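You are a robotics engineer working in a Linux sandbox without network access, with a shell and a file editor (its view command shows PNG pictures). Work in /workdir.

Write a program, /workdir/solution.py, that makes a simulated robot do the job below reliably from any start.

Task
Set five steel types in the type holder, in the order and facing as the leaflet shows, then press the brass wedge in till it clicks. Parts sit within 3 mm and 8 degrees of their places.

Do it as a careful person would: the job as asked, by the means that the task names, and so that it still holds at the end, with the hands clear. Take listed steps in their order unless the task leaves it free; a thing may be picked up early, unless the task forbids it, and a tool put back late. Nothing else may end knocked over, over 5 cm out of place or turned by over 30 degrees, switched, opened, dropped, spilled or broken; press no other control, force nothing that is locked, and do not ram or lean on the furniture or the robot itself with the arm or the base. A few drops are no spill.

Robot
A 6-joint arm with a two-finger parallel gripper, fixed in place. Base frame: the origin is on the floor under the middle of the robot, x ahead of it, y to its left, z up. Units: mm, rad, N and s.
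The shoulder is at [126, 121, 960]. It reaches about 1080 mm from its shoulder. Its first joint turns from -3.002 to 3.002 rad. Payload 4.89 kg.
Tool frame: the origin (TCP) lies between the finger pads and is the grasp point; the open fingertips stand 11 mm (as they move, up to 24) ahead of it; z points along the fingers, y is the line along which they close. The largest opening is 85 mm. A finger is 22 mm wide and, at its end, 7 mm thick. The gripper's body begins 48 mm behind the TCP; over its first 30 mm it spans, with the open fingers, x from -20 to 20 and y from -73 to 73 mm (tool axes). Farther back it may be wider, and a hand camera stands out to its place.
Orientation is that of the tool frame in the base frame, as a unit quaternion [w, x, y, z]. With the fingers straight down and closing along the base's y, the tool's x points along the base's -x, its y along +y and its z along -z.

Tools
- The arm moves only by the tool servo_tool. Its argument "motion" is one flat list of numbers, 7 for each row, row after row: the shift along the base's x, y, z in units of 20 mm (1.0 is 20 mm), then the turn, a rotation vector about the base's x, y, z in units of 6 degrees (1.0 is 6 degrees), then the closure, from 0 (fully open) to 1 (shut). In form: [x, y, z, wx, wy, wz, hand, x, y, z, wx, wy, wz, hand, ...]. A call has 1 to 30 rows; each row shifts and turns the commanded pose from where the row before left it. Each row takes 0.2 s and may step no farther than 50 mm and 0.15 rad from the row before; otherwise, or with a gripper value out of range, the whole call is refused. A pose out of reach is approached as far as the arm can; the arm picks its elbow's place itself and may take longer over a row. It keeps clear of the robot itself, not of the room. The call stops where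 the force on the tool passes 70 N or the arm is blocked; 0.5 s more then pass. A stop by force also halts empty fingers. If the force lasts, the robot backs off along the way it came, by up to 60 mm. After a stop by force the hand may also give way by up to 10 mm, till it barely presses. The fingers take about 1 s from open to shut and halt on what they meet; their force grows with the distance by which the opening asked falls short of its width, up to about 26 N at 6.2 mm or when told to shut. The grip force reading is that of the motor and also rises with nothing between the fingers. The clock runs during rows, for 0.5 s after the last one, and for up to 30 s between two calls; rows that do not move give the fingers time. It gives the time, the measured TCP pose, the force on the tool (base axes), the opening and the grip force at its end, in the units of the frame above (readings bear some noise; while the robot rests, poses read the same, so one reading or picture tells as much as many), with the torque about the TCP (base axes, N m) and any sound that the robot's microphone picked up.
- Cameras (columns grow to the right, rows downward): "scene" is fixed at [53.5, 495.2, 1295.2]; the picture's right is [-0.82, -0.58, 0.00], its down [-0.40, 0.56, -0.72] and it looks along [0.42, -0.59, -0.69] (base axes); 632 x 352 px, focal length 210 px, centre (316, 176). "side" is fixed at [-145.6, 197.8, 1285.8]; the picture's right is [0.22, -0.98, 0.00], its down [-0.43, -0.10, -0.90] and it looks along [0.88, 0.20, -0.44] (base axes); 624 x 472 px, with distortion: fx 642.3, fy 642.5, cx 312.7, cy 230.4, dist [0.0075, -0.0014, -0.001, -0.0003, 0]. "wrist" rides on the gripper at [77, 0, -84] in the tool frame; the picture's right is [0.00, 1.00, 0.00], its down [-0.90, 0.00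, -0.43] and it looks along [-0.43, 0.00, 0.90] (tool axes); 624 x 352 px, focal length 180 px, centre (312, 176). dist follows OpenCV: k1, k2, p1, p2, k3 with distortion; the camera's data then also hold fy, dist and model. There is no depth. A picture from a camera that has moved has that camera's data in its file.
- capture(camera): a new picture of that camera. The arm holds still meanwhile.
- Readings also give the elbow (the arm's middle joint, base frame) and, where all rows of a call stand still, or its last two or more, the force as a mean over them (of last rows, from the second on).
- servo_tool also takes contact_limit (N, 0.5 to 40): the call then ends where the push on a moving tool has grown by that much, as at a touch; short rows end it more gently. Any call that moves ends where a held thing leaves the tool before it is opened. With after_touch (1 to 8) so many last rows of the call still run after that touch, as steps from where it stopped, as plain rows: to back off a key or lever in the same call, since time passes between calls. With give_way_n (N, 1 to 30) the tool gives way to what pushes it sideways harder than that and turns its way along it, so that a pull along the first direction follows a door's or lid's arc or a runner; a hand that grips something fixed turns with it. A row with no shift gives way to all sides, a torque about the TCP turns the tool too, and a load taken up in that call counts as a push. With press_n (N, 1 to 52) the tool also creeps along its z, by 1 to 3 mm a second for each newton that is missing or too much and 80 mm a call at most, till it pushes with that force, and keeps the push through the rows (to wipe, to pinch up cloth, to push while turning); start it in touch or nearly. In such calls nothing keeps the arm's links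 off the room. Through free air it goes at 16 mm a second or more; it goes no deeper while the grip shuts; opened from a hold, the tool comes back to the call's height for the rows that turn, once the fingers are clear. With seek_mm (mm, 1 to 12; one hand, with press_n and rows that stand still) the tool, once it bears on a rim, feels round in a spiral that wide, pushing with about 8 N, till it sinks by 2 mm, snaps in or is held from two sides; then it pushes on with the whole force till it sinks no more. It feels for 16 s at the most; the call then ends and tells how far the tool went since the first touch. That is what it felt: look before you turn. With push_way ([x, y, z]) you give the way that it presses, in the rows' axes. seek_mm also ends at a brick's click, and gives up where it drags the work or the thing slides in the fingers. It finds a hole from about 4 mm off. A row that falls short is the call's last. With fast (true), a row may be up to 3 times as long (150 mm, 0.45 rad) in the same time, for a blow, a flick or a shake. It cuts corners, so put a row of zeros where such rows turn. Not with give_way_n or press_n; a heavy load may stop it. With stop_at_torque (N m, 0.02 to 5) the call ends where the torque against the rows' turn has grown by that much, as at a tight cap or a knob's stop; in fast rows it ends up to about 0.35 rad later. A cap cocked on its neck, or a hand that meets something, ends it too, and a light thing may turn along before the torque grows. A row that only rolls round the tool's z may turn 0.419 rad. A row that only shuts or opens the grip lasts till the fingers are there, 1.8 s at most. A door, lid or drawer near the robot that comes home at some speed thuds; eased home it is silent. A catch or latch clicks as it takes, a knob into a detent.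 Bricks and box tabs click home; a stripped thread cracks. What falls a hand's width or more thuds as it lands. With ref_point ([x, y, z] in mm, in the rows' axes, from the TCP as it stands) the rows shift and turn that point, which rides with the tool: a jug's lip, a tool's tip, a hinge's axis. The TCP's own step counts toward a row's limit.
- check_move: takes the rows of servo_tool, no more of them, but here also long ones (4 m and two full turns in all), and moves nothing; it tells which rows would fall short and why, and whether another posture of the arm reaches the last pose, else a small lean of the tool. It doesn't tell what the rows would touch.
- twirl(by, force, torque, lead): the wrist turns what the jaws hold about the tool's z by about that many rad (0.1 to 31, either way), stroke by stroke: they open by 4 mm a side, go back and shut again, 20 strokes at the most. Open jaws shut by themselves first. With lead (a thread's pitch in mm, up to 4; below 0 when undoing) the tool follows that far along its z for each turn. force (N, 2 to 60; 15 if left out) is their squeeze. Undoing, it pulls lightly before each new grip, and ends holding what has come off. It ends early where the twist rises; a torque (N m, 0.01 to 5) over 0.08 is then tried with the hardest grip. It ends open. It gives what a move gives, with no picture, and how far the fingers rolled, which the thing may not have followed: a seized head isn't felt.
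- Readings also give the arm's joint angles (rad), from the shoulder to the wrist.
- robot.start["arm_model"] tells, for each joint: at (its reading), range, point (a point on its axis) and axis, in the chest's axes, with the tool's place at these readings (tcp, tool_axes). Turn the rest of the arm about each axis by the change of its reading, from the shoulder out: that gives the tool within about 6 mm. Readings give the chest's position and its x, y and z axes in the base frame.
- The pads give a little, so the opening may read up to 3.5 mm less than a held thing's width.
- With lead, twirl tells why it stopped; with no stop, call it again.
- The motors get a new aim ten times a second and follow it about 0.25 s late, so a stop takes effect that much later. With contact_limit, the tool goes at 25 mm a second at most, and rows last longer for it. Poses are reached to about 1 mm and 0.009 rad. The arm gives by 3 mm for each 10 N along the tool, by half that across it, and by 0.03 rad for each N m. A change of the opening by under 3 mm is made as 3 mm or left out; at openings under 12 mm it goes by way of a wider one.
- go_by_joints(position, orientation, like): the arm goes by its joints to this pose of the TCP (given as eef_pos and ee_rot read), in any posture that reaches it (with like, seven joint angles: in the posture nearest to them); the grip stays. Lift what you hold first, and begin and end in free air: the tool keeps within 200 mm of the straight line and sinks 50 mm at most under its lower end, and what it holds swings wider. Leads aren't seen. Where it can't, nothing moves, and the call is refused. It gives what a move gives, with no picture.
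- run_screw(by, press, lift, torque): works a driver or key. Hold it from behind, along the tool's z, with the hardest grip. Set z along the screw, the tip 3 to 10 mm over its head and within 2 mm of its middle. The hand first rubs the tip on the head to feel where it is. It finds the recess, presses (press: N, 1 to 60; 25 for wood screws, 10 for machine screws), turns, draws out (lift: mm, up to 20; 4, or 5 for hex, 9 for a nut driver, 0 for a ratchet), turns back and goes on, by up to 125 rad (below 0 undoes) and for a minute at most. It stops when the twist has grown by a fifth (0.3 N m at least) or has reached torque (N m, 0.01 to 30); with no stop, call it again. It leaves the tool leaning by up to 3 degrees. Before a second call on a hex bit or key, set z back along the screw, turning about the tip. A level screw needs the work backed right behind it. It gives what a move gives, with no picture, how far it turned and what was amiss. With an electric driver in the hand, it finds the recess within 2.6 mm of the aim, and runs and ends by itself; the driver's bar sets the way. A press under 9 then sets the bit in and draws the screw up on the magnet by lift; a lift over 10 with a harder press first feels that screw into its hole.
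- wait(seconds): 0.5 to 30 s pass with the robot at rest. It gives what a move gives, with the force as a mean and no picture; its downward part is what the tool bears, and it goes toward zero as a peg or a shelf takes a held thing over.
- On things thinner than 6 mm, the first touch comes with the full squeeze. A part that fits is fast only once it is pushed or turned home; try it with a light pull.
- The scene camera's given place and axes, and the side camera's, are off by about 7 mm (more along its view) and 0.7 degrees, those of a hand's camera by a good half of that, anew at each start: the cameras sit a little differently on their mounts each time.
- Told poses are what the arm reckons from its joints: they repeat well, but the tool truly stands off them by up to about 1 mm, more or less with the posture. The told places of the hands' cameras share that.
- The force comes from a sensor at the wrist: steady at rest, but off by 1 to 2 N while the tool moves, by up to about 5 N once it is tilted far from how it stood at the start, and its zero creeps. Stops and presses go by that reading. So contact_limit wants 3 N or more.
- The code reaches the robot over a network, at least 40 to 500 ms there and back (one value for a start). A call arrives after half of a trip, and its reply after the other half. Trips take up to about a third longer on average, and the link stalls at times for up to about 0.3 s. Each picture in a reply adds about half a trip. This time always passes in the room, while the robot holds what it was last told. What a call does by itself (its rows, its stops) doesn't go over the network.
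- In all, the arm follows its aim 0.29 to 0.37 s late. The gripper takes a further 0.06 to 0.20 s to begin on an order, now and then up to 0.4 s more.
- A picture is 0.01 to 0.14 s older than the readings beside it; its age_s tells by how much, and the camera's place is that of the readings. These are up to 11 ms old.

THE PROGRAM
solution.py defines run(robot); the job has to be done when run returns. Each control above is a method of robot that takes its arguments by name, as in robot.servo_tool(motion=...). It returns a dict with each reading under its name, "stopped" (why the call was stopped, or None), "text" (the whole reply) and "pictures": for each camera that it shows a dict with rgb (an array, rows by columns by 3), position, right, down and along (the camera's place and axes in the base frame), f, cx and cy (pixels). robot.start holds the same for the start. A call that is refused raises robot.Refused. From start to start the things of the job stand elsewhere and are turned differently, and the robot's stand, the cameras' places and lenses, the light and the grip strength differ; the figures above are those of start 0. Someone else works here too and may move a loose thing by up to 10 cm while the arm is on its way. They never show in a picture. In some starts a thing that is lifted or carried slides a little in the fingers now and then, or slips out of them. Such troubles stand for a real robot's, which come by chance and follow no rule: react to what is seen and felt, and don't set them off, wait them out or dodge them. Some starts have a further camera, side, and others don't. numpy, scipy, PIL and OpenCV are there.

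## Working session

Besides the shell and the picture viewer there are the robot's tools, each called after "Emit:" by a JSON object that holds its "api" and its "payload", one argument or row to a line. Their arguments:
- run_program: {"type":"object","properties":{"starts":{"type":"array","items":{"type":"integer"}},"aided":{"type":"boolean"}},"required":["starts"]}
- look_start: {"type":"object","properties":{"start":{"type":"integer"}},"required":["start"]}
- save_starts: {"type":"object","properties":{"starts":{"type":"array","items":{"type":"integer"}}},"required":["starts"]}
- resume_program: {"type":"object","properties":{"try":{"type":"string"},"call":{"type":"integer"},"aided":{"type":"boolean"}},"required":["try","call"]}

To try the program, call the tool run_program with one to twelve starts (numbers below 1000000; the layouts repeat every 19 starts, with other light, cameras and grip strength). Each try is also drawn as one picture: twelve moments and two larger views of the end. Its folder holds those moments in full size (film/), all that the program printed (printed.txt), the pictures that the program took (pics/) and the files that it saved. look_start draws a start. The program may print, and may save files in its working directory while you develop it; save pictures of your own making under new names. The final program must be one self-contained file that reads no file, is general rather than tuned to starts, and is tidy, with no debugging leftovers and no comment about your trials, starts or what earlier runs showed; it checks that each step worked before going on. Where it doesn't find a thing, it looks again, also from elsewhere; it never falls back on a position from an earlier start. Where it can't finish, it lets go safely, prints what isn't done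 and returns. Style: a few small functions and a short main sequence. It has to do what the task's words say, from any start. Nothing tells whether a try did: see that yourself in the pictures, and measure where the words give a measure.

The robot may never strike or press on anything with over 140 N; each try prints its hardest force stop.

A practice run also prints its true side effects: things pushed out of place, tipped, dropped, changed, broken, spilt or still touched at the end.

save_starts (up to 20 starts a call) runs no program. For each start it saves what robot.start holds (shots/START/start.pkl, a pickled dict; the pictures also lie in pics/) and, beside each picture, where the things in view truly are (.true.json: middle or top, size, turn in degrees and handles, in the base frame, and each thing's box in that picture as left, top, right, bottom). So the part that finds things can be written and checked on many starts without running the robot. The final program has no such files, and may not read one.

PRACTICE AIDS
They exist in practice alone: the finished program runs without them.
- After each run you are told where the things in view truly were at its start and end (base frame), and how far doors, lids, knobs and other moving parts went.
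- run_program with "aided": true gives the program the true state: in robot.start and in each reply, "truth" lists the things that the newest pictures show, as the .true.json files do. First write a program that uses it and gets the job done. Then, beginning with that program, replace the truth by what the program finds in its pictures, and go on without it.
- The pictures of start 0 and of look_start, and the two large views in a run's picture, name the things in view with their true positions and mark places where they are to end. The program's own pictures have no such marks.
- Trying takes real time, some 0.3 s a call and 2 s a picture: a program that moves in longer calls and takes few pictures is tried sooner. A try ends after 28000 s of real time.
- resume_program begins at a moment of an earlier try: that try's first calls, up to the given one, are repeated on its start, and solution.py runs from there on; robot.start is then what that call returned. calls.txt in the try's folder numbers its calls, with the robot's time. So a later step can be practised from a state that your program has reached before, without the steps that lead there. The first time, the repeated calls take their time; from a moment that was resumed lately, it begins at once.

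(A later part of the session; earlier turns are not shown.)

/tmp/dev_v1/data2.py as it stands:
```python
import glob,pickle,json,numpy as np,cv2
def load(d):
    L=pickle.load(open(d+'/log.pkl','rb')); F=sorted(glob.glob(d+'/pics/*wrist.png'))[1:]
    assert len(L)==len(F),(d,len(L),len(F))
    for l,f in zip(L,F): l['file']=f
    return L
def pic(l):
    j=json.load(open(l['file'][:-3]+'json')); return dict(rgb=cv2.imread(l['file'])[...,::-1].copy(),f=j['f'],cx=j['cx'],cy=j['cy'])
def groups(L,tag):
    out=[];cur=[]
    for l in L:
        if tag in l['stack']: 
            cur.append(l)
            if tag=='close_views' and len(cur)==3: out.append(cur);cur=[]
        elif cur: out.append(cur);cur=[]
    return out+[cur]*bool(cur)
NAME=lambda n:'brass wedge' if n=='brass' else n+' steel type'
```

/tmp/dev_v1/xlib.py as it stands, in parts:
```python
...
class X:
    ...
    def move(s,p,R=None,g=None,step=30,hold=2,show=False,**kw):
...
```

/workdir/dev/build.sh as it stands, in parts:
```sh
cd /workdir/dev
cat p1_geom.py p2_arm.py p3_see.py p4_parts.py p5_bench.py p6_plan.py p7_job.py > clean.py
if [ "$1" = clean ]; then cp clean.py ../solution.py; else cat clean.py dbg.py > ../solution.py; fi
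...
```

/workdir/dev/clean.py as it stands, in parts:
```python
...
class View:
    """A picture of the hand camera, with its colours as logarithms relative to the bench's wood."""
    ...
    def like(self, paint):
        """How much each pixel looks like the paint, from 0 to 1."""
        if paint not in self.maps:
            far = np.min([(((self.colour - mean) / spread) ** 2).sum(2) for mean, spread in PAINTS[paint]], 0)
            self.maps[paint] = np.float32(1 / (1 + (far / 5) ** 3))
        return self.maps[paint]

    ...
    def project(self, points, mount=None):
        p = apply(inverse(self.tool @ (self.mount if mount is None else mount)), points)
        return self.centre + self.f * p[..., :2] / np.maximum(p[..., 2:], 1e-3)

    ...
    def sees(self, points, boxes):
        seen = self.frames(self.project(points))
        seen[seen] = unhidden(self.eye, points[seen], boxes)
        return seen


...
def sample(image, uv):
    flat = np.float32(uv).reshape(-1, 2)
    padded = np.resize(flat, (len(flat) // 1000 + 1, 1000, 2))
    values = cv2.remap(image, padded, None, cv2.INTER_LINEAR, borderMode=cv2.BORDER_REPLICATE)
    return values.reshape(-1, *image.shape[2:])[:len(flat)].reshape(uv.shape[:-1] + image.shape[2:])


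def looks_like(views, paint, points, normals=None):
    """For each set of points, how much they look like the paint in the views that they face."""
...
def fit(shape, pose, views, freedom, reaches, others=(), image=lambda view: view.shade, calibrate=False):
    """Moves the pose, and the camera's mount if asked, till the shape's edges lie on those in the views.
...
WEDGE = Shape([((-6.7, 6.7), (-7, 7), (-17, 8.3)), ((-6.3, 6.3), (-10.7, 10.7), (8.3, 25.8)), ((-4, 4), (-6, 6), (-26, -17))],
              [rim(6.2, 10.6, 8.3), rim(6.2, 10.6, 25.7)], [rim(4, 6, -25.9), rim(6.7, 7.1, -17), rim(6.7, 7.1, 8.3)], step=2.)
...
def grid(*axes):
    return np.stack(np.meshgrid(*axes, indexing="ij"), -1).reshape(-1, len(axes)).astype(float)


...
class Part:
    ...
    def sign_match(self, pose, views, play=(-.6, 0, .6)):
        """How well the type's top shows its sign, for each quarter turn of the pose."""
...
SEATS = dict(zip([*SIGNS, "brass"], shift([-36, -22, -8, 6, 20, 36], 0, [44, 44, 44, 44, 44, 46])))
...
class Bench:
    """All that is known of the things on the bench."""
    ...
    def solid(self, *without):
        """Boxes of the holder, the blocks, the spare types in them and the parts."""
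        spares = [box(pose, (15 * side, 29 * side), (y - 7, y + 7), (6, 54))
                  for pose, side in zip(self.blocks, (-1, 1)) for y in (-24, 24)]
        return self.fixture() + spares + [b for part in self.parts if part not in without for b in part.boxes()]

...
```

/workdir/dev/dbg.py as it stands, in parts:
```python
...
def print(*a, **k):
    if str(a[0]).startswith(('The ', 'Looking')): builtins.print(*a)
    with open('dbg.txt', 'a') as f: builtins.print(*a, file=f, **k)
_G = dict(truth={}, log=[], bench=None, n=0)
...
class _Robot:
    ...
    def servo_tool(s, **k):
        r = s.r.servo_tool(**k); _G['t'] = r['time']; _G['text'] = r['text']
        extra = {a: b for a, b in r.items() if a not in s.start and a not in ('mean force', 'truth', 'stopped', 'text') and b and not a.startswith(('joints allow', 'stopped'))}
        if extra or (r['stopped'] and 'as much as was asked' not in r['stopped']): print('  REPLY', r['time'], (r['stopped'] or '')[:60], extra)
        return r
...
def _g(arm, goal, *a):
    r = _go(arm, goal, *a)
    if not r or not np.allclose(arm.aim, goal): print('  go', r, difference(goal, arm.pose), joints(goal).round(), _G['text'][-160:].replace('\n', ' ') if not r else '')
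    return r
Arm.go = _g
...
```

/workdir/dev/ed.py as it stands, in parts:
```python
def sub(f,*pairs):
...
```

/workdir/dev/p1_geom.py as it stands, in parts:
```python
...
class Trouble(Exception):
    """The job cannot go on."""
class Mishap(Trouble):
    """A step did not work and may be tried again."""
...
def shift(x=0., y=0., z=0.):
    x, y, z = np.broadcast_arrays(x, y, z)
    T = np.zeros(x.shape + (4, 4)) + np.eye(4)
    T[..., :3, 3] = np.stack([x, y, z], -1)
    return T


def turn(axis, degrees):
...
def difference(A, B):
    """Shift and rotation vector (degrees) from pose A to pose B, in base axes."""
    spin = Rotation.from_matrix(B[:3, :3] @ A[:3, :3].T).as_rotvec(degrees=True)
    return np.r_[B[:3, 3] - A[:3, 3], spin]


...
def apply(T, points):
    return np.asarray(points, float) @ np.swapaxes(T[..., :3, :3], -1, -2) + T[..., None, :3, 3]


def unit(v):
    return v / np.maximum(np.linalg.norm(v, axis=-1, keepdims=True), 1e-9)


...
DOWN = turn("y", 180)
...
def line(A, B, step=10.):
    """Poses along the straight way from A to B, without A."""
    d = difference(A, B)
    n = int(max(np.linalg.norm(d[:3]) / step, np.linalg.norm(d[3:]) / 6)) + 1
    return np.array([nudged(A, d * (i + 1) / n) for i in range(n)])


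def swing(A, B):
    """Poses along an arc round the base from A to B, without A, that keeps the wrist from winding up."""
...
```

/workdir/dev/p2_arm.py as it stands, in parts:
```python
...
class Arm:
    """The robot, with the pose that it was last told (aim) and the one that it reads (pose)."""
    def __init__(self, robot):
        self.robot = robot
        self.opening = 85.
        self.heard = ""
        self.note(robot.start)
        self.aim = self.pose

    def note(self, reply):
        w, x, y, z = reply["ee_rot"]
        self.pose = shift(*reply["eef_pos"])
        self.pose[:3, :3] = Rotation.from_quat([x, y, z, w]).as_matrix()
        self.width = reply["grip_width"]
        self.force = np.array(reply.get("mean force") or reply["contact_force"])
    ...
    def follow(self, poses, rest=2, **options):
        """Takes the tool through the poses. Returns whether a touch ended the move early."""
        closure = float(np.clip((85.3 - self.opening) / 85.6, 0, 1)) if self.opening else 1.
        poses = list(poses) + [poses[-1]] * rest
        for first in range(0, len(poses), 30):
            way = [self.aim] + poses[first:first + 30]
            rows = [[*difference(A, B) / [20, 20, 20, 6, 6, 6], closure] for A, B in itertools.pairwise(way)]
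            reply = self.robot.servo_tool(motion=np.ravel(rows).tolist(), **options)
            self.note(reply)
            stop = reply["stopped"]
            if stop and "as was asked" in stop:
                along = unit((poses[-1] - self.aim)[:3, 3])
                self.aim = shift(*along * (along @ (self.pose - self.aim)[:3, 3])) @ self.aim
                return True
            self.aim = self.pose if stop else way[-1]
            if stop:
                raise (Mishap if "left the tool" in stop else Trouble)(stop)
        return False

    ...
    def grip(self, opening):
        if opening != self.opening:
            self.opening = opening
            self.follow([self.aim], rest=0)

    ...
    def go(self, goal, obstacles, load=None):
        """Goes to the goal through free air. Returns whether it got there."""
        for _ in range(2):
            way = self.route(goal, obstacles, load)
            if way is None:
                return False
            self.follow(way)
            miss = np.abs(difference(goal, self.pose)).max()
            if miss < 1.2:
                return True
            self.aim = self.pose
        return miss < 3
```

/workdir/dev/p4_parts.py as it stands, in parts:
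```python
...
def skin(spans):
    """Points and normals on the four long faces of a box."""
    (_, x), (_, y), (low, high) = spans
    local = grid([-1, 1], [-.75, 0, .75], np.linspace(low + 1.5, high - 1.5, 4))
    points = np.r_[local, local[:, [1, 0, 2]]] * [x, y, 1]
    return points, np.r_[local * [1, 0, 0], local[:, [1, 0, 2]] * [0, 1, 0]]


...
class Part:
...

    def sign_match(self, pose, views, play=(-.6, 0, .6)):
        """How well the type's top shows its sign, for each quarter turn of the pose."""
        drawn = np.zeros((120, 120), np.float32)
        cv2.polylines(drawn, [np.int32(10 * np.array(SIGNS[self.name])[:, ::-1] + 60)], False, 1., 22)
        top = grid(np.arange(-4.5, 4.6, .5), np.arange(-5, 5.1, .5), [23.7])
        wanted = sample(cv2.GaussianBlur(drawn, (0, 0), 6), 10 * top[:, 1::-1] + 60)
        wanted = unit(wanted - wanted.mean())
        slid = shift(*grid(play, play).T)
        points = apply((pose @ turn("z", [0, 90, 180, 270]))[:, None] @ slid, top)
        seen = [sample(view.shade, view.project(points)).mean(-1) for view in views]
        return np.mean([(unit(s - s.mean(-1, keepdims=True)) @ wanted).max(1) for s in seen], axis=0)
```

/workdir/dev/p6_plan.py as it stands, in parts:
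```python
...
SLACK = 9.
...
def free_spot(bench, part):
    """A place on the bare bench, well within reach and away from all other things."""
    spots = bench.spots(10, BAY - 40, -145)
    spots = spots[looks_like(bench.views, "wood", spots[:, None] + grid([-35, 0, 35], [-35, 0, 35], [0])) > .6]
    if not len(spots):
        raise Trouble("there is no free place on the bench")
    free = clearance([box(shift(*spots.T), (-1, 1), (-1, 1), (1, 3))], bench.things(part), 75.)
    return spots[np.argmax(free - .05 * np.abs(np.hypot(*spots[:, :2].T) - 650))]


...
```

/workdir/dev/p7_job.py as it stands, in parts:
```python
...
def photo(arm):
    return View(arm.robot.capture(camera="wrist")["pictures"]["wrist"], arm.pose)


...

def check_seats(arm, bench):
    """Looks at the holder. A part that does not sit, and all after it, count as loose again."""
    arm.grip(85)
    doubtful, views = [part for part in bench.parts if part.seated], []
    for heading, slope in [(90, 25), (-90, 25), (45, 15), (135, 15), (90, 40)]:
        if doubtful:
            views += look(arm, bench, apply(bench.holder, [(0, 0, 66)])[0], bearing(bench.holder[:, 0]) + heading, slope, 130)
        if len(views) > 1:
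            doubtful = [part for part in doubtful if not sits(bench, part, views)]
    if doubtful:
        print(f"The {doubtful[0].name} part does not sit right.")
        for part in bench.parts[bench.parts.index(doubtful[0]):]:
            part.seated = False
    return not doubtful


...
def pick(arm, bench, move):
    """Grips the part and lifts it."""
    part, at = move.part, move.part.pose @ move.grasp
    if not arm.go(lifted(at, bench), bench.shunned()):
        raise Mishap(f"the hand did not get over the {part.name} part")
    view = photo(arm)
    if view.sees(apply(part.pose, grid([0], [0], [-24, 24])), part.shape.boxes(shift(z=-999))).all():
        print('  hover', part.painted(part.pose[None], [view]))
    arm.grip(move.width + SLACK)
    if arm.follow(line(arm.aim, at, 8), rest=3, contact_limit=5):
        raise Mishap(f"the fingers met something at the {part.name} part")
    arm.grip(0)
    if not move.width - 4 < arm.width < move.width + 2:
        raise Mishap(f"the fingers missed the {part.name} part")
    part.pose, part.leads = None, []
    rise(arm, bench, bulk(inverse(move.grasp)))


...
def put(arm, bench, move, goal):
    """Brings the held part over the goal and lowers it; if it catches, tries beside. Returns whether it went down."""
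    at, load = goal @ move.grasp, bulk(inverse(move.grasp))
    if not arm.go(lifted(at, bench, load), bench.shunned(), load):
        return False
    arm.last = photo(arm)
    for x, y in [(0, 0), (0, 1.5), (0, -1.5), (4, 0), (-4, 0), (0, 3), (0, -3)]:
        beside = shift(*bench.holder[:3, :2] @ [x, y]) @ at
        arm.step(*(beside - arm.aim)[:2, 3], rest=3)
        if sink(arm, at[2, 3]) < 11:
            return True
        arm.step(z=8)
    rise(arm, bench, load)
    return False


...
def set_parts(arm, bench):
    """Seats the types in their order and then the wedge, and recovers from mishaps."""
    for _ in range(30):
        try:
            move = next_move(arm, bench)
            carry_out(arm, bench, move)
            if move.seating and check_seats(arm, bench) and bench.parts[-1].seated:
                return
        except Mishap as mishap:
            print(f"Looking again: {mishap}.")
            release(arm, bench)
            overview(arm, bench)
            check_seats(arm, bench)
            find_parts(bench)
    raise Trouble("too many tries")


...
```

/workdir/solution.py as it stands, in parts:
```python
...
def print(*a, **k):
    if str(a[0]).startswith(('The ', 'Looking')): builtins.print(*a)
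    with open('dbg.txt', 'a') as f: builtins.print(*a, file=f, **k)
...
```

Emit:
{"api": "run_program", "payload": {
  "starts": [12,13,1,7],
  "aided": true
}}

```text
start 12: the program ran to its end; ended at 623 s after 260 calls; force stops 0; side effects: none; picture: runs/014_start12/film.png
truly, at the start (base frame, mm): white steel type middle [652.0, 456.0, 764.0], turned 47.0 degrees; blue steel type middle [618.0, 425.0, 764.0], turned -42.0 degrees; green steel type middle [606.0, 690.0, 764.0], turned -141.0 degrees; yellow steel type middle [780.0, 473.0, 764.0], turned -143.0 degrees; red steel type middle [653.0, 635.0, 764.0], turned -132.0 degrees; brass wedge middle [536.0, 678.0, 747.0], turned -74.0 degrees; bearing roller middle [379.0, 483.0, 756.0], turned 0.0 degrees; bearing roller middle [421.0, 483.0, 756.0], turned 0.0 degrees; bearing roller middle [379.0, 523.0, 756.0], turned 0.0 degrees; bearing roller middle [421.0, 523.0, 756.0], turned 0.0 degrees; roller block middle [400.0, 523.0, 746.0], turned 0.0 degrees; flanged inner race middle [150.0, 498.0, 758.0], turned 0.0 degrees; bearing roller middle [379.0, 563.0, 756.0], turned 0.0 degrees; bearing roller middle [421.0, 563.0, 756.0], turned 0.0 degrees; brass cage middle [155.0, 598.0, 749.0], turned 10.0 degrees; steel tyre middle [70.0, 553.0, 752.0], turned 0.0 degrees
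truly, at the end (base frame, mm): white steel type middle [694.0, 553.0, 784.0], turned 0.0 degrees; blue steel type middle [708.0, 553.0, 784.0], turned 0.0 degrees; green steel type middle [722.0, 553.0, 784.0], turned 0.0 degrees; yellow steel type middle [736.0, 553.0, 784.0], turned 0.0 degrees; red steel type middle [750.0, 552.0, 784.0], turned 0.0 degrees; brass wedge middle [766.0, 553.0, 786.0], turned -179.0 degrees; wedge block middle [780.0, 658.0, 752.0], turned 0.0 degrees; pink steel type middle [907.0, 597.0, 770.0], turned -90.0 degrees; purple steel type middle [553.0, 597.0, 770.0], turned 0.0 degrees; type block middle [885.0, 573.0, 751.0], turned 0.0 degrees; orange steel type middle [907.0, 549.0, 770.0], turned 0.0 degrees; type block middle [575.0, 573.0, 751.0], turned 0.0 degrees; leaflet middle [736.0, 842.0, 873.0], turned -7.0 degrees; bearing roller middle [421.0, 563.0, 756.0], turned 0.0 degrees; bearing roller middle [421.0, 523.0, 756.0], turned 0.0 degrees; bearing roller middle [421.0, 483.0, 756.0], turned 0.0 degrees
The brass part does not sit right.
The job is not done: a part has left its seat. Parts not set: brass.

start 13: the program ran to its end; ended at 693 s after 280 calls; force stops 0; side effects: none; picture: runs/014_start13/film.png
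truly, at the start (base frame, mm): white steel type middle [574.0, 655.0, 764.0], turned 176.0 degrees; blue steel type middle [810.0, 682.0, 764.0], turned -21.0 degrees; green steel type middle [628.0, 651.0, 764.0], turned 158.0 degrees; yellow steel type middle [761.0, 489.0, 764.0], turned 120.0 degrees; red steel type middle [706.0, 480.0, 764.0], turned -51.0 degrees; brass wedge middle [508.0, 671.0, 747.0], turned -166.0 degrees; steel tyre middle [20.0, 553.0, 752.0], turned 0.0 degrees; flanged inner race middle [100.0, 498.0, 758.0], turned 0.0 degrees; brass cage middle [105.0, 598.0, 749.0], turned 10.0 degrees; bearing roller middle [329.0, 483.0, 756.0], turned 0.0 degrees; bearing roller middle [329.0, 523.0, 756.0], turned 0.0 degrees
truly, at the end (base frame, mm): white steel type middle [644.0, 553.0, 784.0], turned 0.0 degrees; blue steel type middle [658.0, 553.0, 784.0], turned 0.0 degrees; green steel type middle [672.0, 553.0, 784.0], turned 0.0 degrees; yellow steel type middle [686.0, 552.0, 784.0], turned 0.0 degrees; red steel type middle [700.0, 553.0, 784.0], turned 0.0 degrees; brass wedge middle [716.0, 553.0, 786.0], turned -180.0 degrees; orange steel type middle [857.0, 549.0, 770.0], turned 0.0 degrees; wedge block middle [730.0, 658.0, 752.0], turned 0.0 degrees; type block middle [835.0, 573.0, 751.0], turned 0.0 degrees; type block middle [525.0, 573.0, 751.0], turned 0.0 degrees; pink steel type middle [857.0, 597.0, 770.0], turned -90.0 degrees; purple steel type middle [503.0, 597.0, 770.0], turned 0.0 degrees; leaflet middle [704.0, 829.0, 873.0], turned 1.0 degrees; bearing roller middle [371.0, 483.0, 756.0], turned 0.0 degrees; bearing roller middle [371.0, 523.0, 756.0], turned 0.0 degrees; bearing roller middle [371.0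, 563.0, 756.0], turned 0.0 degrees
The five types are set and the wedge has clicked in.

start 1: the program ran to its end; ended at 627 s after 283 calls; force stops 0; side effects: none; picture: runs/014_start1/film.png
truly, at the start (base frame, mm): white steel type middle [808.0, 568.0, 764.0], turned 57.0 degrees; blue steel type middle [791.0, 369.0, 764.0], turned -136.0 degrees; green steel type middle [709.0, 336.0, 764.0], turned -170.0 degrees; yellow steel type middle [674.0, 422.0, 772.0], turned 104.0 degrees; red steel type middle [567.0, 549.0, 764.0], turned -46.0 degrees; brass wedge middle [695.0, 519.0, 747.0], turned -9.0 degrees; bearing roller middle [371.0, 383.0, 756.0], turned 0.0 degrees; type block middle [525.0, 473.0, 751.0], turned 0.0 degrees; purple steel type middle [503.0, 497.0, 770.0], turned 0.0 degrees; bearing roller middle [371.0, 423.0, 756.0], turned 0.0 degrees
truly, at the end (base frame, mm): white steel type middle [644.0, 452.0, 784.0], turned 0.0 degrees; blue steel type middle [658.0, 453.0, 784.0], turned 0.0 degrees; green steel type middle [672.0, 453.0, 784.0], turned 0.0 degrees; yellow steel type middle [686.0, 452.0, 784.0], turned 0.0 degrees; red steel type middle [700.0, 453.0, 784.0], turned 0.0 degrees; brass wedge middle [716.0, 453.0, 786.0], turned 180.0 degrees; wedge block middle [726.0, 551.0, 752.0], turned -4.0 degrees; orange steel type middle [857.0, 449.0, 770.0], turned 0.0 degrees; type block middle [835.0, 473.0, 751.0], turned 0.0 degrees; type block middle [525.0, 473.0, 751.0], turned 0.0 degrees; pink steel type middle [857.0, 497.0, 770.0], turned -90.0 degrees; purple steel type middle [503.0, 497.0, 770.0], turned 0.0 degrees; leaflet middle [731.0, 733.0, 873.0], turned 6.0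 degrees; bearing roller middle [371.0, 383.0, 756.0], turned 0.0 degrees; bearing roller middle [371.0, 423.0, 756.0], turned 0.0 degrees; bearing roller middle [371.0, 463.0, 756.0], turned 0.0 degrees
The five types are set and the wedge has clicked in.

start 7: the program ran to its end; ended at 1318 s after 592 calls; force stops 0; side effects: none; picture: runs/014_start7/film.png
truly, at the start (base frame, mm): white steel type middle [637.0, 517.0, 747.0], turned 104.0 degrees; blue steel type middle [702.0, 380.0, 764.0], turned -160.0 degrees; green steel type middle [612.0, 588.0, 764.0], turned -156.0 degrees; yellow steel type middle [545.0, 308.0, 764.0], turned -177.0 degrees; red steel type middle [491.0, 556.0, 764.0], turned 99.0 degrees; brass wedge middle [441.0, 561.0, 747.0], turned -102.0 degrees; bearing roller middle [279.0, 463.0, 756.0], turned 0.0 degrees; bearing roller middle [279.0, 423.0, 756.0], turned 0.0 degrees; bearing roller middle [321.0, 463.0, 756.0], turned 0.0 degrees; bearing roller middle [279.0, 383.0, 756.0], turned 0.0 degrees; black end plate middle [285.0, 543.0, 744.0], turned 180.0 degrees; bearing roller middle [321.0, 423.0, 756.0], turned 0.0 degrees; leaflet middle [165.0, 727.0, 873.0], turned 0.0 degrees; roller block middle [300.0, 423.0, 746.0], turned 0.0 degrees; brass cage middle [55.0, 498.0, 749.0], turned 10.0 degrees; bearing roller middle [321.0, 383.0, 756.0], turned 0.0 degrees
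truly, at the end (base frame, mm): white steel type middle [594.0, 453.0, 784.0], turned 0.0 degrees; blue steel type middle [608.0, 453.0, 784.0], turned 0.0 degrees; green steel type middle [622.0, 453.0, 784.0], turned 0.0 degrees; yellow steel type middle [636.0, 453.0, 784.0], turned 0.0 degrees; red steel type middle [651.0, 453.0, 784.0], turned 0.0 degrees; brass wedge middle [666.0, 453.0, 786.0], turned 0.0 degrees; wedge block middle [680.0, 558.0, 752.0], turned 0.0 degrees; pink steel type middle [807.0, 497.0, 770.0], turned -90.0 degrees; purple steel type middle [453.0, 497.0, 770.0], turned 0.0 degrees; type block middle [785.0, 473.0, 751.0], turned 0.0 degrees; type block middle [475.0, 473.0, 751.0], turned 0.0 degrees; orange steel type middle [807.0, 449.0, 770.0], turned 0.0 degrees; leaflet middle [706.0, 744.0, 873.0], turned 3.0 degrees; bearing roller middle [321.0, 463.0, 756.0], turned 0.0 degrees; bearing roller middle [321.0, 423.0, 756.0], turned 0.0 degrees; bearing roller middle [321.0, 383.0, 756.0], turned 0.0 degrees
Looking again: stopped in row 5: the held thing left the tool; the commanded pose is now the measured one.
Looking again: stopped in row 8: the held thing left the tool; the commanded pose is now the measured one.
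Looking again: stopped in row 6: the held thing left the tool; the commanded pose is now the measured one.
Looking again: stopped in row 5: the held thing left the tool; the commanded pose is now the measured one.
Looking again: stopped in row 5: the held thing left the tool; the commanded pose is now the measured one.
Looking again: stopped in row 5: the held thing left the tool; the commanded pose is now the measured one.
The brass part does not sit right.
The job is not done: a part has left its seat. Parts not set: brass.
```

```bash
cd /workdir; echo == 7; grep -v "sink\|^  \(white\|blue\|green\|yellow\|red\|brass\) \[\|^Looking" runs/014_start7/dbg.txt | sed 's/; the commande.*//; s/cpu.*//' | cut -c1-125 | head -75; echo == 12; grep "sink\|sits\|press" runs/014_start12/dbg.txt | cut -c1-100 | tr -s ' '| tr '\n' ';'; echo; grep -h "  go\|hover" runs/014_start{1,13}/dbg.txt | cut -c1-260
```

```text
== 7
holder [630.2 452.9 733.8] 0.1 pics 5 t 19.4
  found white e0.6 blue e0.6 green e0.5 yellow e0.9 red e0.6 brass e0.8
survey 12 [630.  452.5 740.3] -0.1 mount [ 0.9  2.  -3.8 -0.1 -0.2  0.1] 
  inspect True white e0.9 score 0.36  [ 6.1 64.9  7. ] pic 20
  plan white seat=False cost 3.1 w14 tilt 30/60 tip [ -2.8   0.  -11.8] goal [   5. -145.   24.] 
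  hover [0.5]
  REPLY 114.9 stopped in row 5: the held thing left the tool
  found white e0.6 blue e0.6 green e0.6 yellow e0.9 red e0.4 brass e1.1
  inspect True white e0.9 score 0.40  [ 8.3 62.2  7. ] pic 36
  plan white seat=False cost 5.6 w14 tilt 30/60 tip [ -2.8   0.  -11.8] goal [   5. -145.   24.] 
  hover [0.5]
  in hand err [ 1.4 -0.1 -1.2] tilt 0 yaw -120.0 w 14.0 pic 38
  inspect True white e0.5 score 0.33 yaw err 0 [   5.9 -143.5   24. ] pic 41
  plan white seat=True cost -2.4 w14 tilt 0/0 tip [-0.  0.  3.] goal [-36.   0.  44.] 
  hover [0.3]
  in hand err [0.1 0.4 0.3] tilt 0 yaw 0.0 w 14.0 pic 43
  inspect True blue e0.4 score 0.34 yaw err 0 [ 72.1 -72.5  24. ] pic 48
  plan blue seat=True cost -0.7 w14 tilt 0/0 tip [9. 0. 3.] goal [-22.   0.  44.] 
  hover [0.3]
  REPLY 326.4 stopped in row 8: the held thing left the tool
  found blue e0.8 green e0.3 yellow e0.9 red e0.5 brass e0.9
  inspect True blue e0.5 score 0.33  [  72.2 -119.8    7. ] pic 66
  plan blue seat=False cost 0.1 w14 tilt 20/70 tip [ 1.   0.  -0.2] goal [   5. -145.   24.] 
  hover [0.3]
  in hand err [-0.4  0.  -0.6] tilt 1 yaw 120.0 w 14.0 pic 68
  inspect True blue e0.8 score 0.36 yaw err -0 [   5.7 -145.2   24. ] pic 71
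  plan blue seat=True cost -0.6 w14 tilt 0/0 tip [6. 0. 3.] goal [-22.   0.  44.] 
  hover [0.2]
  REPLY 472.3 stopped in row 6: the held thing left the tool
  found blue e1.0 green e0.7 yellow e0.9 red e0.4 brass e1.0
  inspect True blue e0.9 score 0.35  [  23.2 -172.4    7. ] pic 89
  plan blue seat=False cost 0.1 w14 tilt 20/70 tip [ 1.   0.  -0.2] goal [   5. -145.   24.] 
  hover [0.2]
  in hand err [ 0.4 -0.2 -0.5] tilt 0 yaw -60.0 w 14.0 pic 91
  inspect True blue e0.5 score 0.33 yaw err 0 [   5.1 -144.2   24. ] pic 94
  plan blue seat=True cost 0.9 w14 tilt 0/0 tip [6. 0. 3.] goal [-22.   0.  44.] 
  hover [0.2]
  in hand err [ 0.8 -0.1  0.5] tilt 0 yaw 0.0 w 14.0 pic 96
  inspect True green e0.6 score 0.33 yaw err -1 [-18.7 135.2  24. ] pic 101
  plan green seat=True cost -0.7 w14 tilt 0/0 tip [9. 0. 3.] goal [-8.  0. 44.] 
  hover [0.2]
  REPLY 687.9 stopped in row 5: the held thing left the tool
  found green e0.7 yellow e0.8 red e0.5 brass e1.2
  inspect True green e0.7 score 0.34 yaw err -1 [-19.8 131.3  24. ] pic 119
  plan green seat=True cost -0.7 w14 tilt 0/0 tip [9. 0. 3.] goal [-8.  0. 44.] 
  hover [0.3]
  REPLY 795.6 stopped in row 5: the held thing left the tool
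  found green e0.6 yellow e1.1 red e0.6 brass e1.1
  inspect True green e0.5 score 0.36 yaw err -1 [-25.5 131.1  24. ] pic 137
  plan green seat=True cost 0.8 w14 tilt 0/0 tip [9. 0. 3.] goal [-8.  0. 44.] 
  hover [0.2]
  in hand err [ 0.4  0.5 -1.6] tilt 0 yaw 0.0 w 14.0 pic 139
  inspect True yellow e0.6 score 0.29 yaw err 0 [ -85.1 -144.9   24. ] pic 144
  plan yellow seat=True cost -0.6 w14 tilt 0/0 tip [6. 0. 3.] goal [ 6. -0. 44.] 
  hover [0.2]
  in hand err [-0.3  0.1 -1.2] tilt 0 yaw 0.0 w 14.0 pic 146
  inspect True red e0.3 score 0.31 yaw err 1 [-139.2  103.2   24. ] pic 151
  plan red seat=True cost -0.7 w14 tilt 0/0 tip [9. 0. 3.] goal [20.  0. 44.] 
  hover [0.2]
  in hand err [-0.1 -0.1 -2.8] tilt 2 yaw 0.0 w 14.0 pic 153
  inspect True brass e1.1 score 0.31  [-190.   107.2    6.7] pic 158
  plan brass seat=False cost -2.0 w22 tilt 0/0 tip [ 4.   0.  17.4] goal [ -75.  -115.     6.7] 
  hover [0.5]
  REPLY 1100.1 stopped in row 5: the held thing left the tool
  found brass e0.3
  inspect True brass e0.2 score 0.30  [-190.4  109.     6.7] pic 176
  plan brass seat=False cost -2.0 w22 tilt 0/0 tip [ 4.   0.  17.4] goal [ -75.  -115.     6.7] 
  hover [0.6]
  in hand err [-0.4 -0.4 -0.7] tilt 90 yaw 7.0 w 22.1 pic 178
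  inspect True brass e0.5 score 0.38  [ -75.2 -114.4    6.7] pic 181
  plan brass seat=True cost 2.9 w22 tilt 60/30 tip [-5.8  0.   9.4] goal [36. -0. 46.] 
  hover [0.5]
  in hand err [-0.  -0.4  0.6] tilt 0 yaw 0.0 w 22.1 pic 183
  REPLY 1289.8  {'heard': 'snap'}
press snap [ 1.   0.3 -0.9] [-2.2 -1.9 15.9]
== 12
 sink -0.5 [-0.3 -0.1 5.2]; sink -0.6 [-0.9 -0.5 8.7]; sink -0.0 [-0.5 -0.3 4.7]; sink -0.1 [-1.2 -0.8 8.2]; sink -0.2 [-0.2 -0.5 4.8]; sink -0.2 [-0.8 -0.9 8.4]; sink -1.0 [-0.5 -0.2 4.8]; sink -1.1 [-0.9 -0.4 8.2]; sink -1.1 [-0. -0.4 4.8]; sink -1.2 [-0.4 -0.7 8.4]; sink -0.6 [-0.9 -0.6 6. ]; sink -0.7 [-1.9 -1. 10.6]; sink 1.3 [-0.1 0. 4.3]; sink 1.2 [-0.6 -0.5 7.4];press snap [ 0.5 -0.3 -0.8] [-0.5 -1. 13.9]; sits False brass 2 (array([35.5, 0.5, 45.4]), -179.0, 0) pic 66; sits False brass 3 (array([35.5, 0.5, 45.4]), -179.0, 0) pic 67; sits False brass 4 (array([35.5, 0.5, 45.4]), -179.0, 0) pic 68; sits False brass 5 (array([35.5, 0.5, 45.4]), -179.0, 0) pic 69;
  hover [0.3]
  hover [0.2]
  hover [0.3]
  hover [0.3]
  hover [0.2]
  hover [0.3]
  hover [0.6]
  hover [0.6]
  go False [47.3 47.4 -0.4 -2.1 -1.7 -7.1] [119.  -3. 116. 147.  83. -10.] ad) joints allow a turn about the tool's z of: [3.142, -2.793] chest position: [0.1, 0.1, 960.1] chest axes: [[1.0, 0.0, 0.0], [0.0, 1.0, 0.0], [0.0, 0.0, 1.0]]
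  hover [0.3]
  hover [0.]
  hover [0.3]
  hover [0.2]
  hover [0.2]
  hover [0.3]
  hover [0.6]
  hover [0.6]
```

```bash
cd /workdir/dev && cat p1_geom.py p2_arm.py > ../solution.py && cat >> ../solution.py <<'E'
def run(robot):
    np.set_printoptions(precision=1,suppress=True)
    class R:
        start=robot.start
        def servo_tool(s,**k): s.r=robot.servo_tool(**k); return s.r
    r=R(); arm=Arm(r)
    P=lambda a:turn("z",a)@shift(540,0,1090)@turn("y",-35)@DOWN
    arm.follow(swing(arm.aim,P(100))); print(difference(arm.aim,arm.pose))
    arm.follow(swing(arm.aim,P(150))); print(difference(arm.aim,arm.pose),[l for l in r.r['text'].split('\n')[5:] if not l.startswith(('chest','joint','elbow'))])
    arm.follow([arm.aim]); print(difference(arm.aim,arm.pose))
    arm.follow(swing(arm.aim,P(100))); print(difference(arm.aim,arm.pose))
    arm.follow(line(arm.aim,turn('z',-30)@shift(0,650)@arm.aim,30)); print(difference(arm.aim,arm.pose),[l for l in r.r['text'].split('\n')[5:] if not l.startswith(('chest','joint','elbow'))])
    arm.follow(line(arm.aim,P(100),30)); print(difference(arm.aim,arm.pose))
E
cat > t17.py <<'E'
exec(open('clean.py').read())
from data2 import *
import sys
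np.set_printoptions(precision=2,suppress=True,linewidth=170)
for d in sys.argv[1:]:
    L=load(d); View.mount=L[-1]['mount']; b=Bench(L[-1]['holder'])
    for p in b.parts: p.pose=b.holder@SEATS[p.name]
    part=b.parts[-1]; seat=part.pose
    for g in groups(L,'check_seats')[-2:]:
        views=[View(pic(l),l['tool']) for l in g[:2]]
        pose, met = fit(WEDGE, seat, views, [2, 1, 3, 1, 3, 1], [5, 3, 2, 1.5], b.solid(part))
        head = looks_like(views, part.name, apply(pose, grid([-4, 0, 4], [-8, 0, 8], [25.7])))
        print(d[-7:],round(met,2),round(head,2),difference(seat,pose),np.array([np.max([p.sign_match(p.pose@shift(.7),[v],np.arange(-1.6,1.7,.4)) for v in views],0) for p in b.parts[:-1]])[:,0])
E
python t17.py ../runs/014_start*
```

```text
_start1 0.14 0.0 [-1.4   0.31 -3.31 -0.14  2.28 -0.25] [0.93 0.93 0.94 0.94 0.97]
_start1 0.5 0.74 [-0.46 -0.   -0.59  0.24 -0.2   0.39] [0.92 0.93 0.96 0.94 0.96]
start12 0.18 0.0 [-0.85 -0.52 -1.27 -0.13  4.27  0.46] [0.97 0.98 0.98 0.97 0.98]
start12 0.41 0.7 [-0.88 -0.01 -0.2   0.46  0.84 -0.17] [0.97 0.96 0.98 0.98 0.99]
start13 0.18 0.02 [-1.49  0.34  0.37 -0.11  4.1  -0.02] [0.91 0.93 0.94 0.92 0.95]
start13 0.48 0.66 [-0.64  0.2  -0.08  0.36  0.54 -0.1 ] [0.93 0.92 0.94 0.92 0.96]
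_start7 0.17 0.0 [-0.09  0.36 -1.07  0.06  3.42  0.24] [0.99 0.98 0.98 0.99 0.99]
_start7 0.31 0.74 [ 1.56  0.09 -1.49  0.24 -3.    0.23] [0.98 0.97 0.99 0.99 0.98]
```

Emit:
{"api": "run_program", "payload": {
  "starts": [13],
  "aided": true
}}

```text
start 13: the program ran to its end; ended at 22 s after 6 calls; force stops 0; side effects: none; picture: runs/015_start13/film.png
truly, at the start (base frame, mm): white steel type middle [574.0, 655.0, 764.0], turned 176.0 degrees; blue steel type middle [810.0, 682.0, 764.0], turned -21.0 degrees; green steel type middle [628.0, 651.0, 764.0], turned 158.0 degrees; yellow steel type middle [761.0, 489.0, 764.0], turned 120.0 degrees; red steel type middle [706.0, 480.0, 764.0], turned -51.0 degrees; brass wedge middle [508.0, 671.0, 747.0], turned -166.0 degrees; steel tyre middle [20.0, 553.0, 752.0], turned 0.0 degrees; flanged inner race middle [100.0, 498.0, 758.0], turned 0.0 degrees; brass cage middle [105.0, 598.0, 749.0], turned 10.0 degrees; bearing roller middle [329.0, 483.0, 756.0], turned 0.0 degrees; bearing roller middle [329.0, 523.0, 756.0], turned 0.0 degrees
truly, at the end (base frame, mm): white steel type middle [574.0, 655.0, 764.0], turned 176.0 degrees; blue steel type middle [810.0, 682.0, 764.0], turned -21.0 degrees; green steel type middle [628.0, 651.0, 764.0], turned 158.0 degrees; yellow steel type middle [761.0, 489.0, 764.0], turned 120.0 degrees; red steel type middle [706.0, 480.0, 764.0], turned -51.0 degrees; brass wedge middle [508.0, 671.0, 747.0], turned -166.0 degrees; steel tyre middle [20.0, 553.0, 752.0], turned 0.0 degrees; flanged inner race middle [100.0, 498.0, 758.0], turned 0.0 degrees; brass cage middle [105.0, 598.0, 749.0], turned 10.0 degrees
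[ 0.2 -0.1 -0.6 -0.2  0.2 -0.1]
[209.4 204.   -0.5  -0.    0.1 -31.4] ['grip_width: 85.3', 'gripper_force: 0.1', "out of reach, approached as far as the arm can: row 6 (row 6: the arm would meet the robot's body; short by 27.0 mm and 0.052 rad)"]
[209.5 204.   -0.5  -0.1   0.1 -31.5]
[209.  203.6  -0.4   0.1  -0.2 -31.3]
[-151.  -119.4   -0.9    0.2   -0.1  -13.3] ['grip_width: 85.3', 'gripper_force: 0.0', 'out of reach, approached as far as the arm can: row 11 (row 11: joint 3 at its end (1 is at the shoulder); short by 5.0 mm and 0.0 rad)']
[-59.3 -35.2  -1.    0.3  -0.2 -18.1]
```

```bash
cd /workdir/dev && sed -i 's/for g in groups(L,.check_seats.)\[-2:\]:/for g in (lambda G:[G[-2],G[-1],G[-1][2:]])(groups(L,"check_seats")):/; s/\[2, 1, 3, 1, 3, 1\]/[2, 1, 2, 0, 0, 0]/' t17.py && python t17.py ../runs/014_start* | cut -c1-70
```

```text
_start1 0.13 0.0 [-0.83  0.37 -2.98  0.    0.    0.  ] [0.93 0.93 0.94
_start1 0.49 0.74 [-0.61 -0.09 -0.56  0.    0.    0.  ] [0.92 0.93 0.9
_start1 0.48 0.71 [-0.73 -0.08 -1.08  0.    0.    0.  ] [0.93 0.93 0.9
start12 0.17 0.0 [-0.16 -0.35 -1.58  0.    0.    0.  ] [0.97 0.98 0.98
start12 0.4 0.69 [-0.6  -0.16 -0.13  0.    0.    0.  ] [0.97 0.96 0.98
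start12 0.4 0.7 [-0.41 -0.09 -1.66  0.    0.    0.  ] [0.98 0.97 0.99 
start13 0.18 0.02 [-0.61 -0.34 -1.76  0.    0.    0.  ] [0.91 0.93 0.9
start13 0.49 0.65 [-0.49  0.06  0.02  0.    0.    0.  ] [0.93 0.92 0.9
start13 0.52 0.73 [-0.49 -0.05 -0.77  0.    0.    0.  ] [0.92 0.92 0.9
_start7 0.18 0.0 [ 0.31  0.89 -0.51  0.    0.    0.  ] [0.99 0.98 0.98
_start7 0.35 0.73 [ 0.01 -0.03 -1.46  0.    0.    0.  ] [0.98 0.97 0.9
_start7 0.31 0.73 [-0.41  0.03 -0.9   0.    0.    0.  ] [0.98 0.97 0.9
```

```bash
cd /workdir/dev && python - <<'E'
from ed import sub
sub('p2_arm.py',('Returns whether a touch ended the move early."""','Returns whether a touch or its reach ended the move early."""'),
('''            self.aim = self.pose if stop else way[-1]
            if stop:
                raise (Mishap if "left the tool" in stop else Trouble)(stop)
''','''            self.aim = self.pose
            if stop:
                raise Mishap("the part slipped out") if "left the tool" in stop else Trouble(stop)
            if "out of reach" in reply["text"]:
                return True
            self.aim = way[-1]
'''),
('''            if way is None:
                return False
            self.follow(way)
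''','''            if way is None or self.follow(way):
                return False
'''))
sub('p6_plan.py',("BAY - 40, -145","BAY - 40, -125"))
sub('p4_parts.py',("    def sign_match(",'''    def gone(self, view, others):
        """Whether the view shows that the band or head is no longer where it was."""
        points, normals = skin(self.shape.solids[1])
        points, normals = apply(self.pose, points), normals @ self.pose[:3, :3].T
        seen = view.sees(points, others) & (np.sum(unit(view.eye - points) * normals, axis=1) > .3)
        if seen.sum() > 5: print('  hover', seen.sum(), sample(view.like(self.name), view.project(points[seen])).mean().round(2))
        return seen.sum() > 5 and sample(view.like(self.name), view.project(points[seen])).mean() < .08

    def sign_match('''))
sub('p7_job.py',(("    pose, met = fit(WEDGE","\n\ndef check_seats"),'''    return looks_like(views, part.name, apply(seat, grid([-4, 0, 4], [-8, 0, 8], [26]))) > .25
'''),
(("    view = photo(arm)\n","    arm.grip(move.width + SLACK)"),'''    if len(part.failed) < 3 and part.gone(photo(arm), bench.solid(part)):
        raise Mishap(f"the {part.name} part has been moved")
'''),
("at[2, 3]) < 11","at[2, 3]) < 14"),("range(30):\n        try","range(60):\n        try"))
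sub('dbg.py',(", _G['text'][-160:].replace('\\n', ' ') if not r else ''",""),("'stopped'))}","'stopped', 'out of'))}"),
("builtins.print(*a)\n","builtins.print(str(a[0])[:60])\n"))
E
sh build.sh; cat > ../rep.sh <<'E'
# short report of a batch
for d in /workdir/runs/$1_start*; do python - $d <<'P'
import sys,re
d=sys.argv[1]; T=open(d+'/dbg.txt').read().split('\n'); out=[]
for i,l in enumerate(T):
    if 'TRUTH' in l or 'inspect False' in l or 'sits False' in l or 'plan None' in l or '  go ' in l or 'Error' in l: out.append(re.sub(r'\s+',' ',l)[:95])
    elif l.startswith('Looking'): out.append(l[19:48])
    elif 'found' in l and (max([float(x) for x in re.findall(r'e(\d+\.\d)',l)]+[0])>4 or '?' in l): out.append(l.strip())
    elif 'inspect True' in l and max([float(x) for x in re.findall(r'e(\d+\.\d)',l)]+[0])>2.5: out.append(re.sub(r'\s+',' ',l))
    elif 'inspect True' in l and float(re.findall(r'score (\S+)',l)[0])<.16: out.append(re.sub(r'\s+',' ',l))
    elif 'hover' in l and float(l.split()[-1])<.25: out.append(l.strip())
    elif 'sink' in l and 'sink' not in T[i+1] and abs(float(l.split()[1]))>3: out.append(re.sub(r'\s+',' ',l))
    elif 'in hand' in l and (max(abs(float(x)) for x in l.split('[')[1].split(']')[0].split())>3.5 or 4<int(l.split('tilt')[1].split()[0])<80): out.append(re.sub(r'\s+',' ',l))
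    elif l.startswith(('The ','END')): out.append(l[:40] if 'five' not in l else 'OK')
print(d.split('_')[-1],sum('plan' in l for l in T),'moves:',' | '.join(out))
P
done
E
```

```text
1173 clean.py
```

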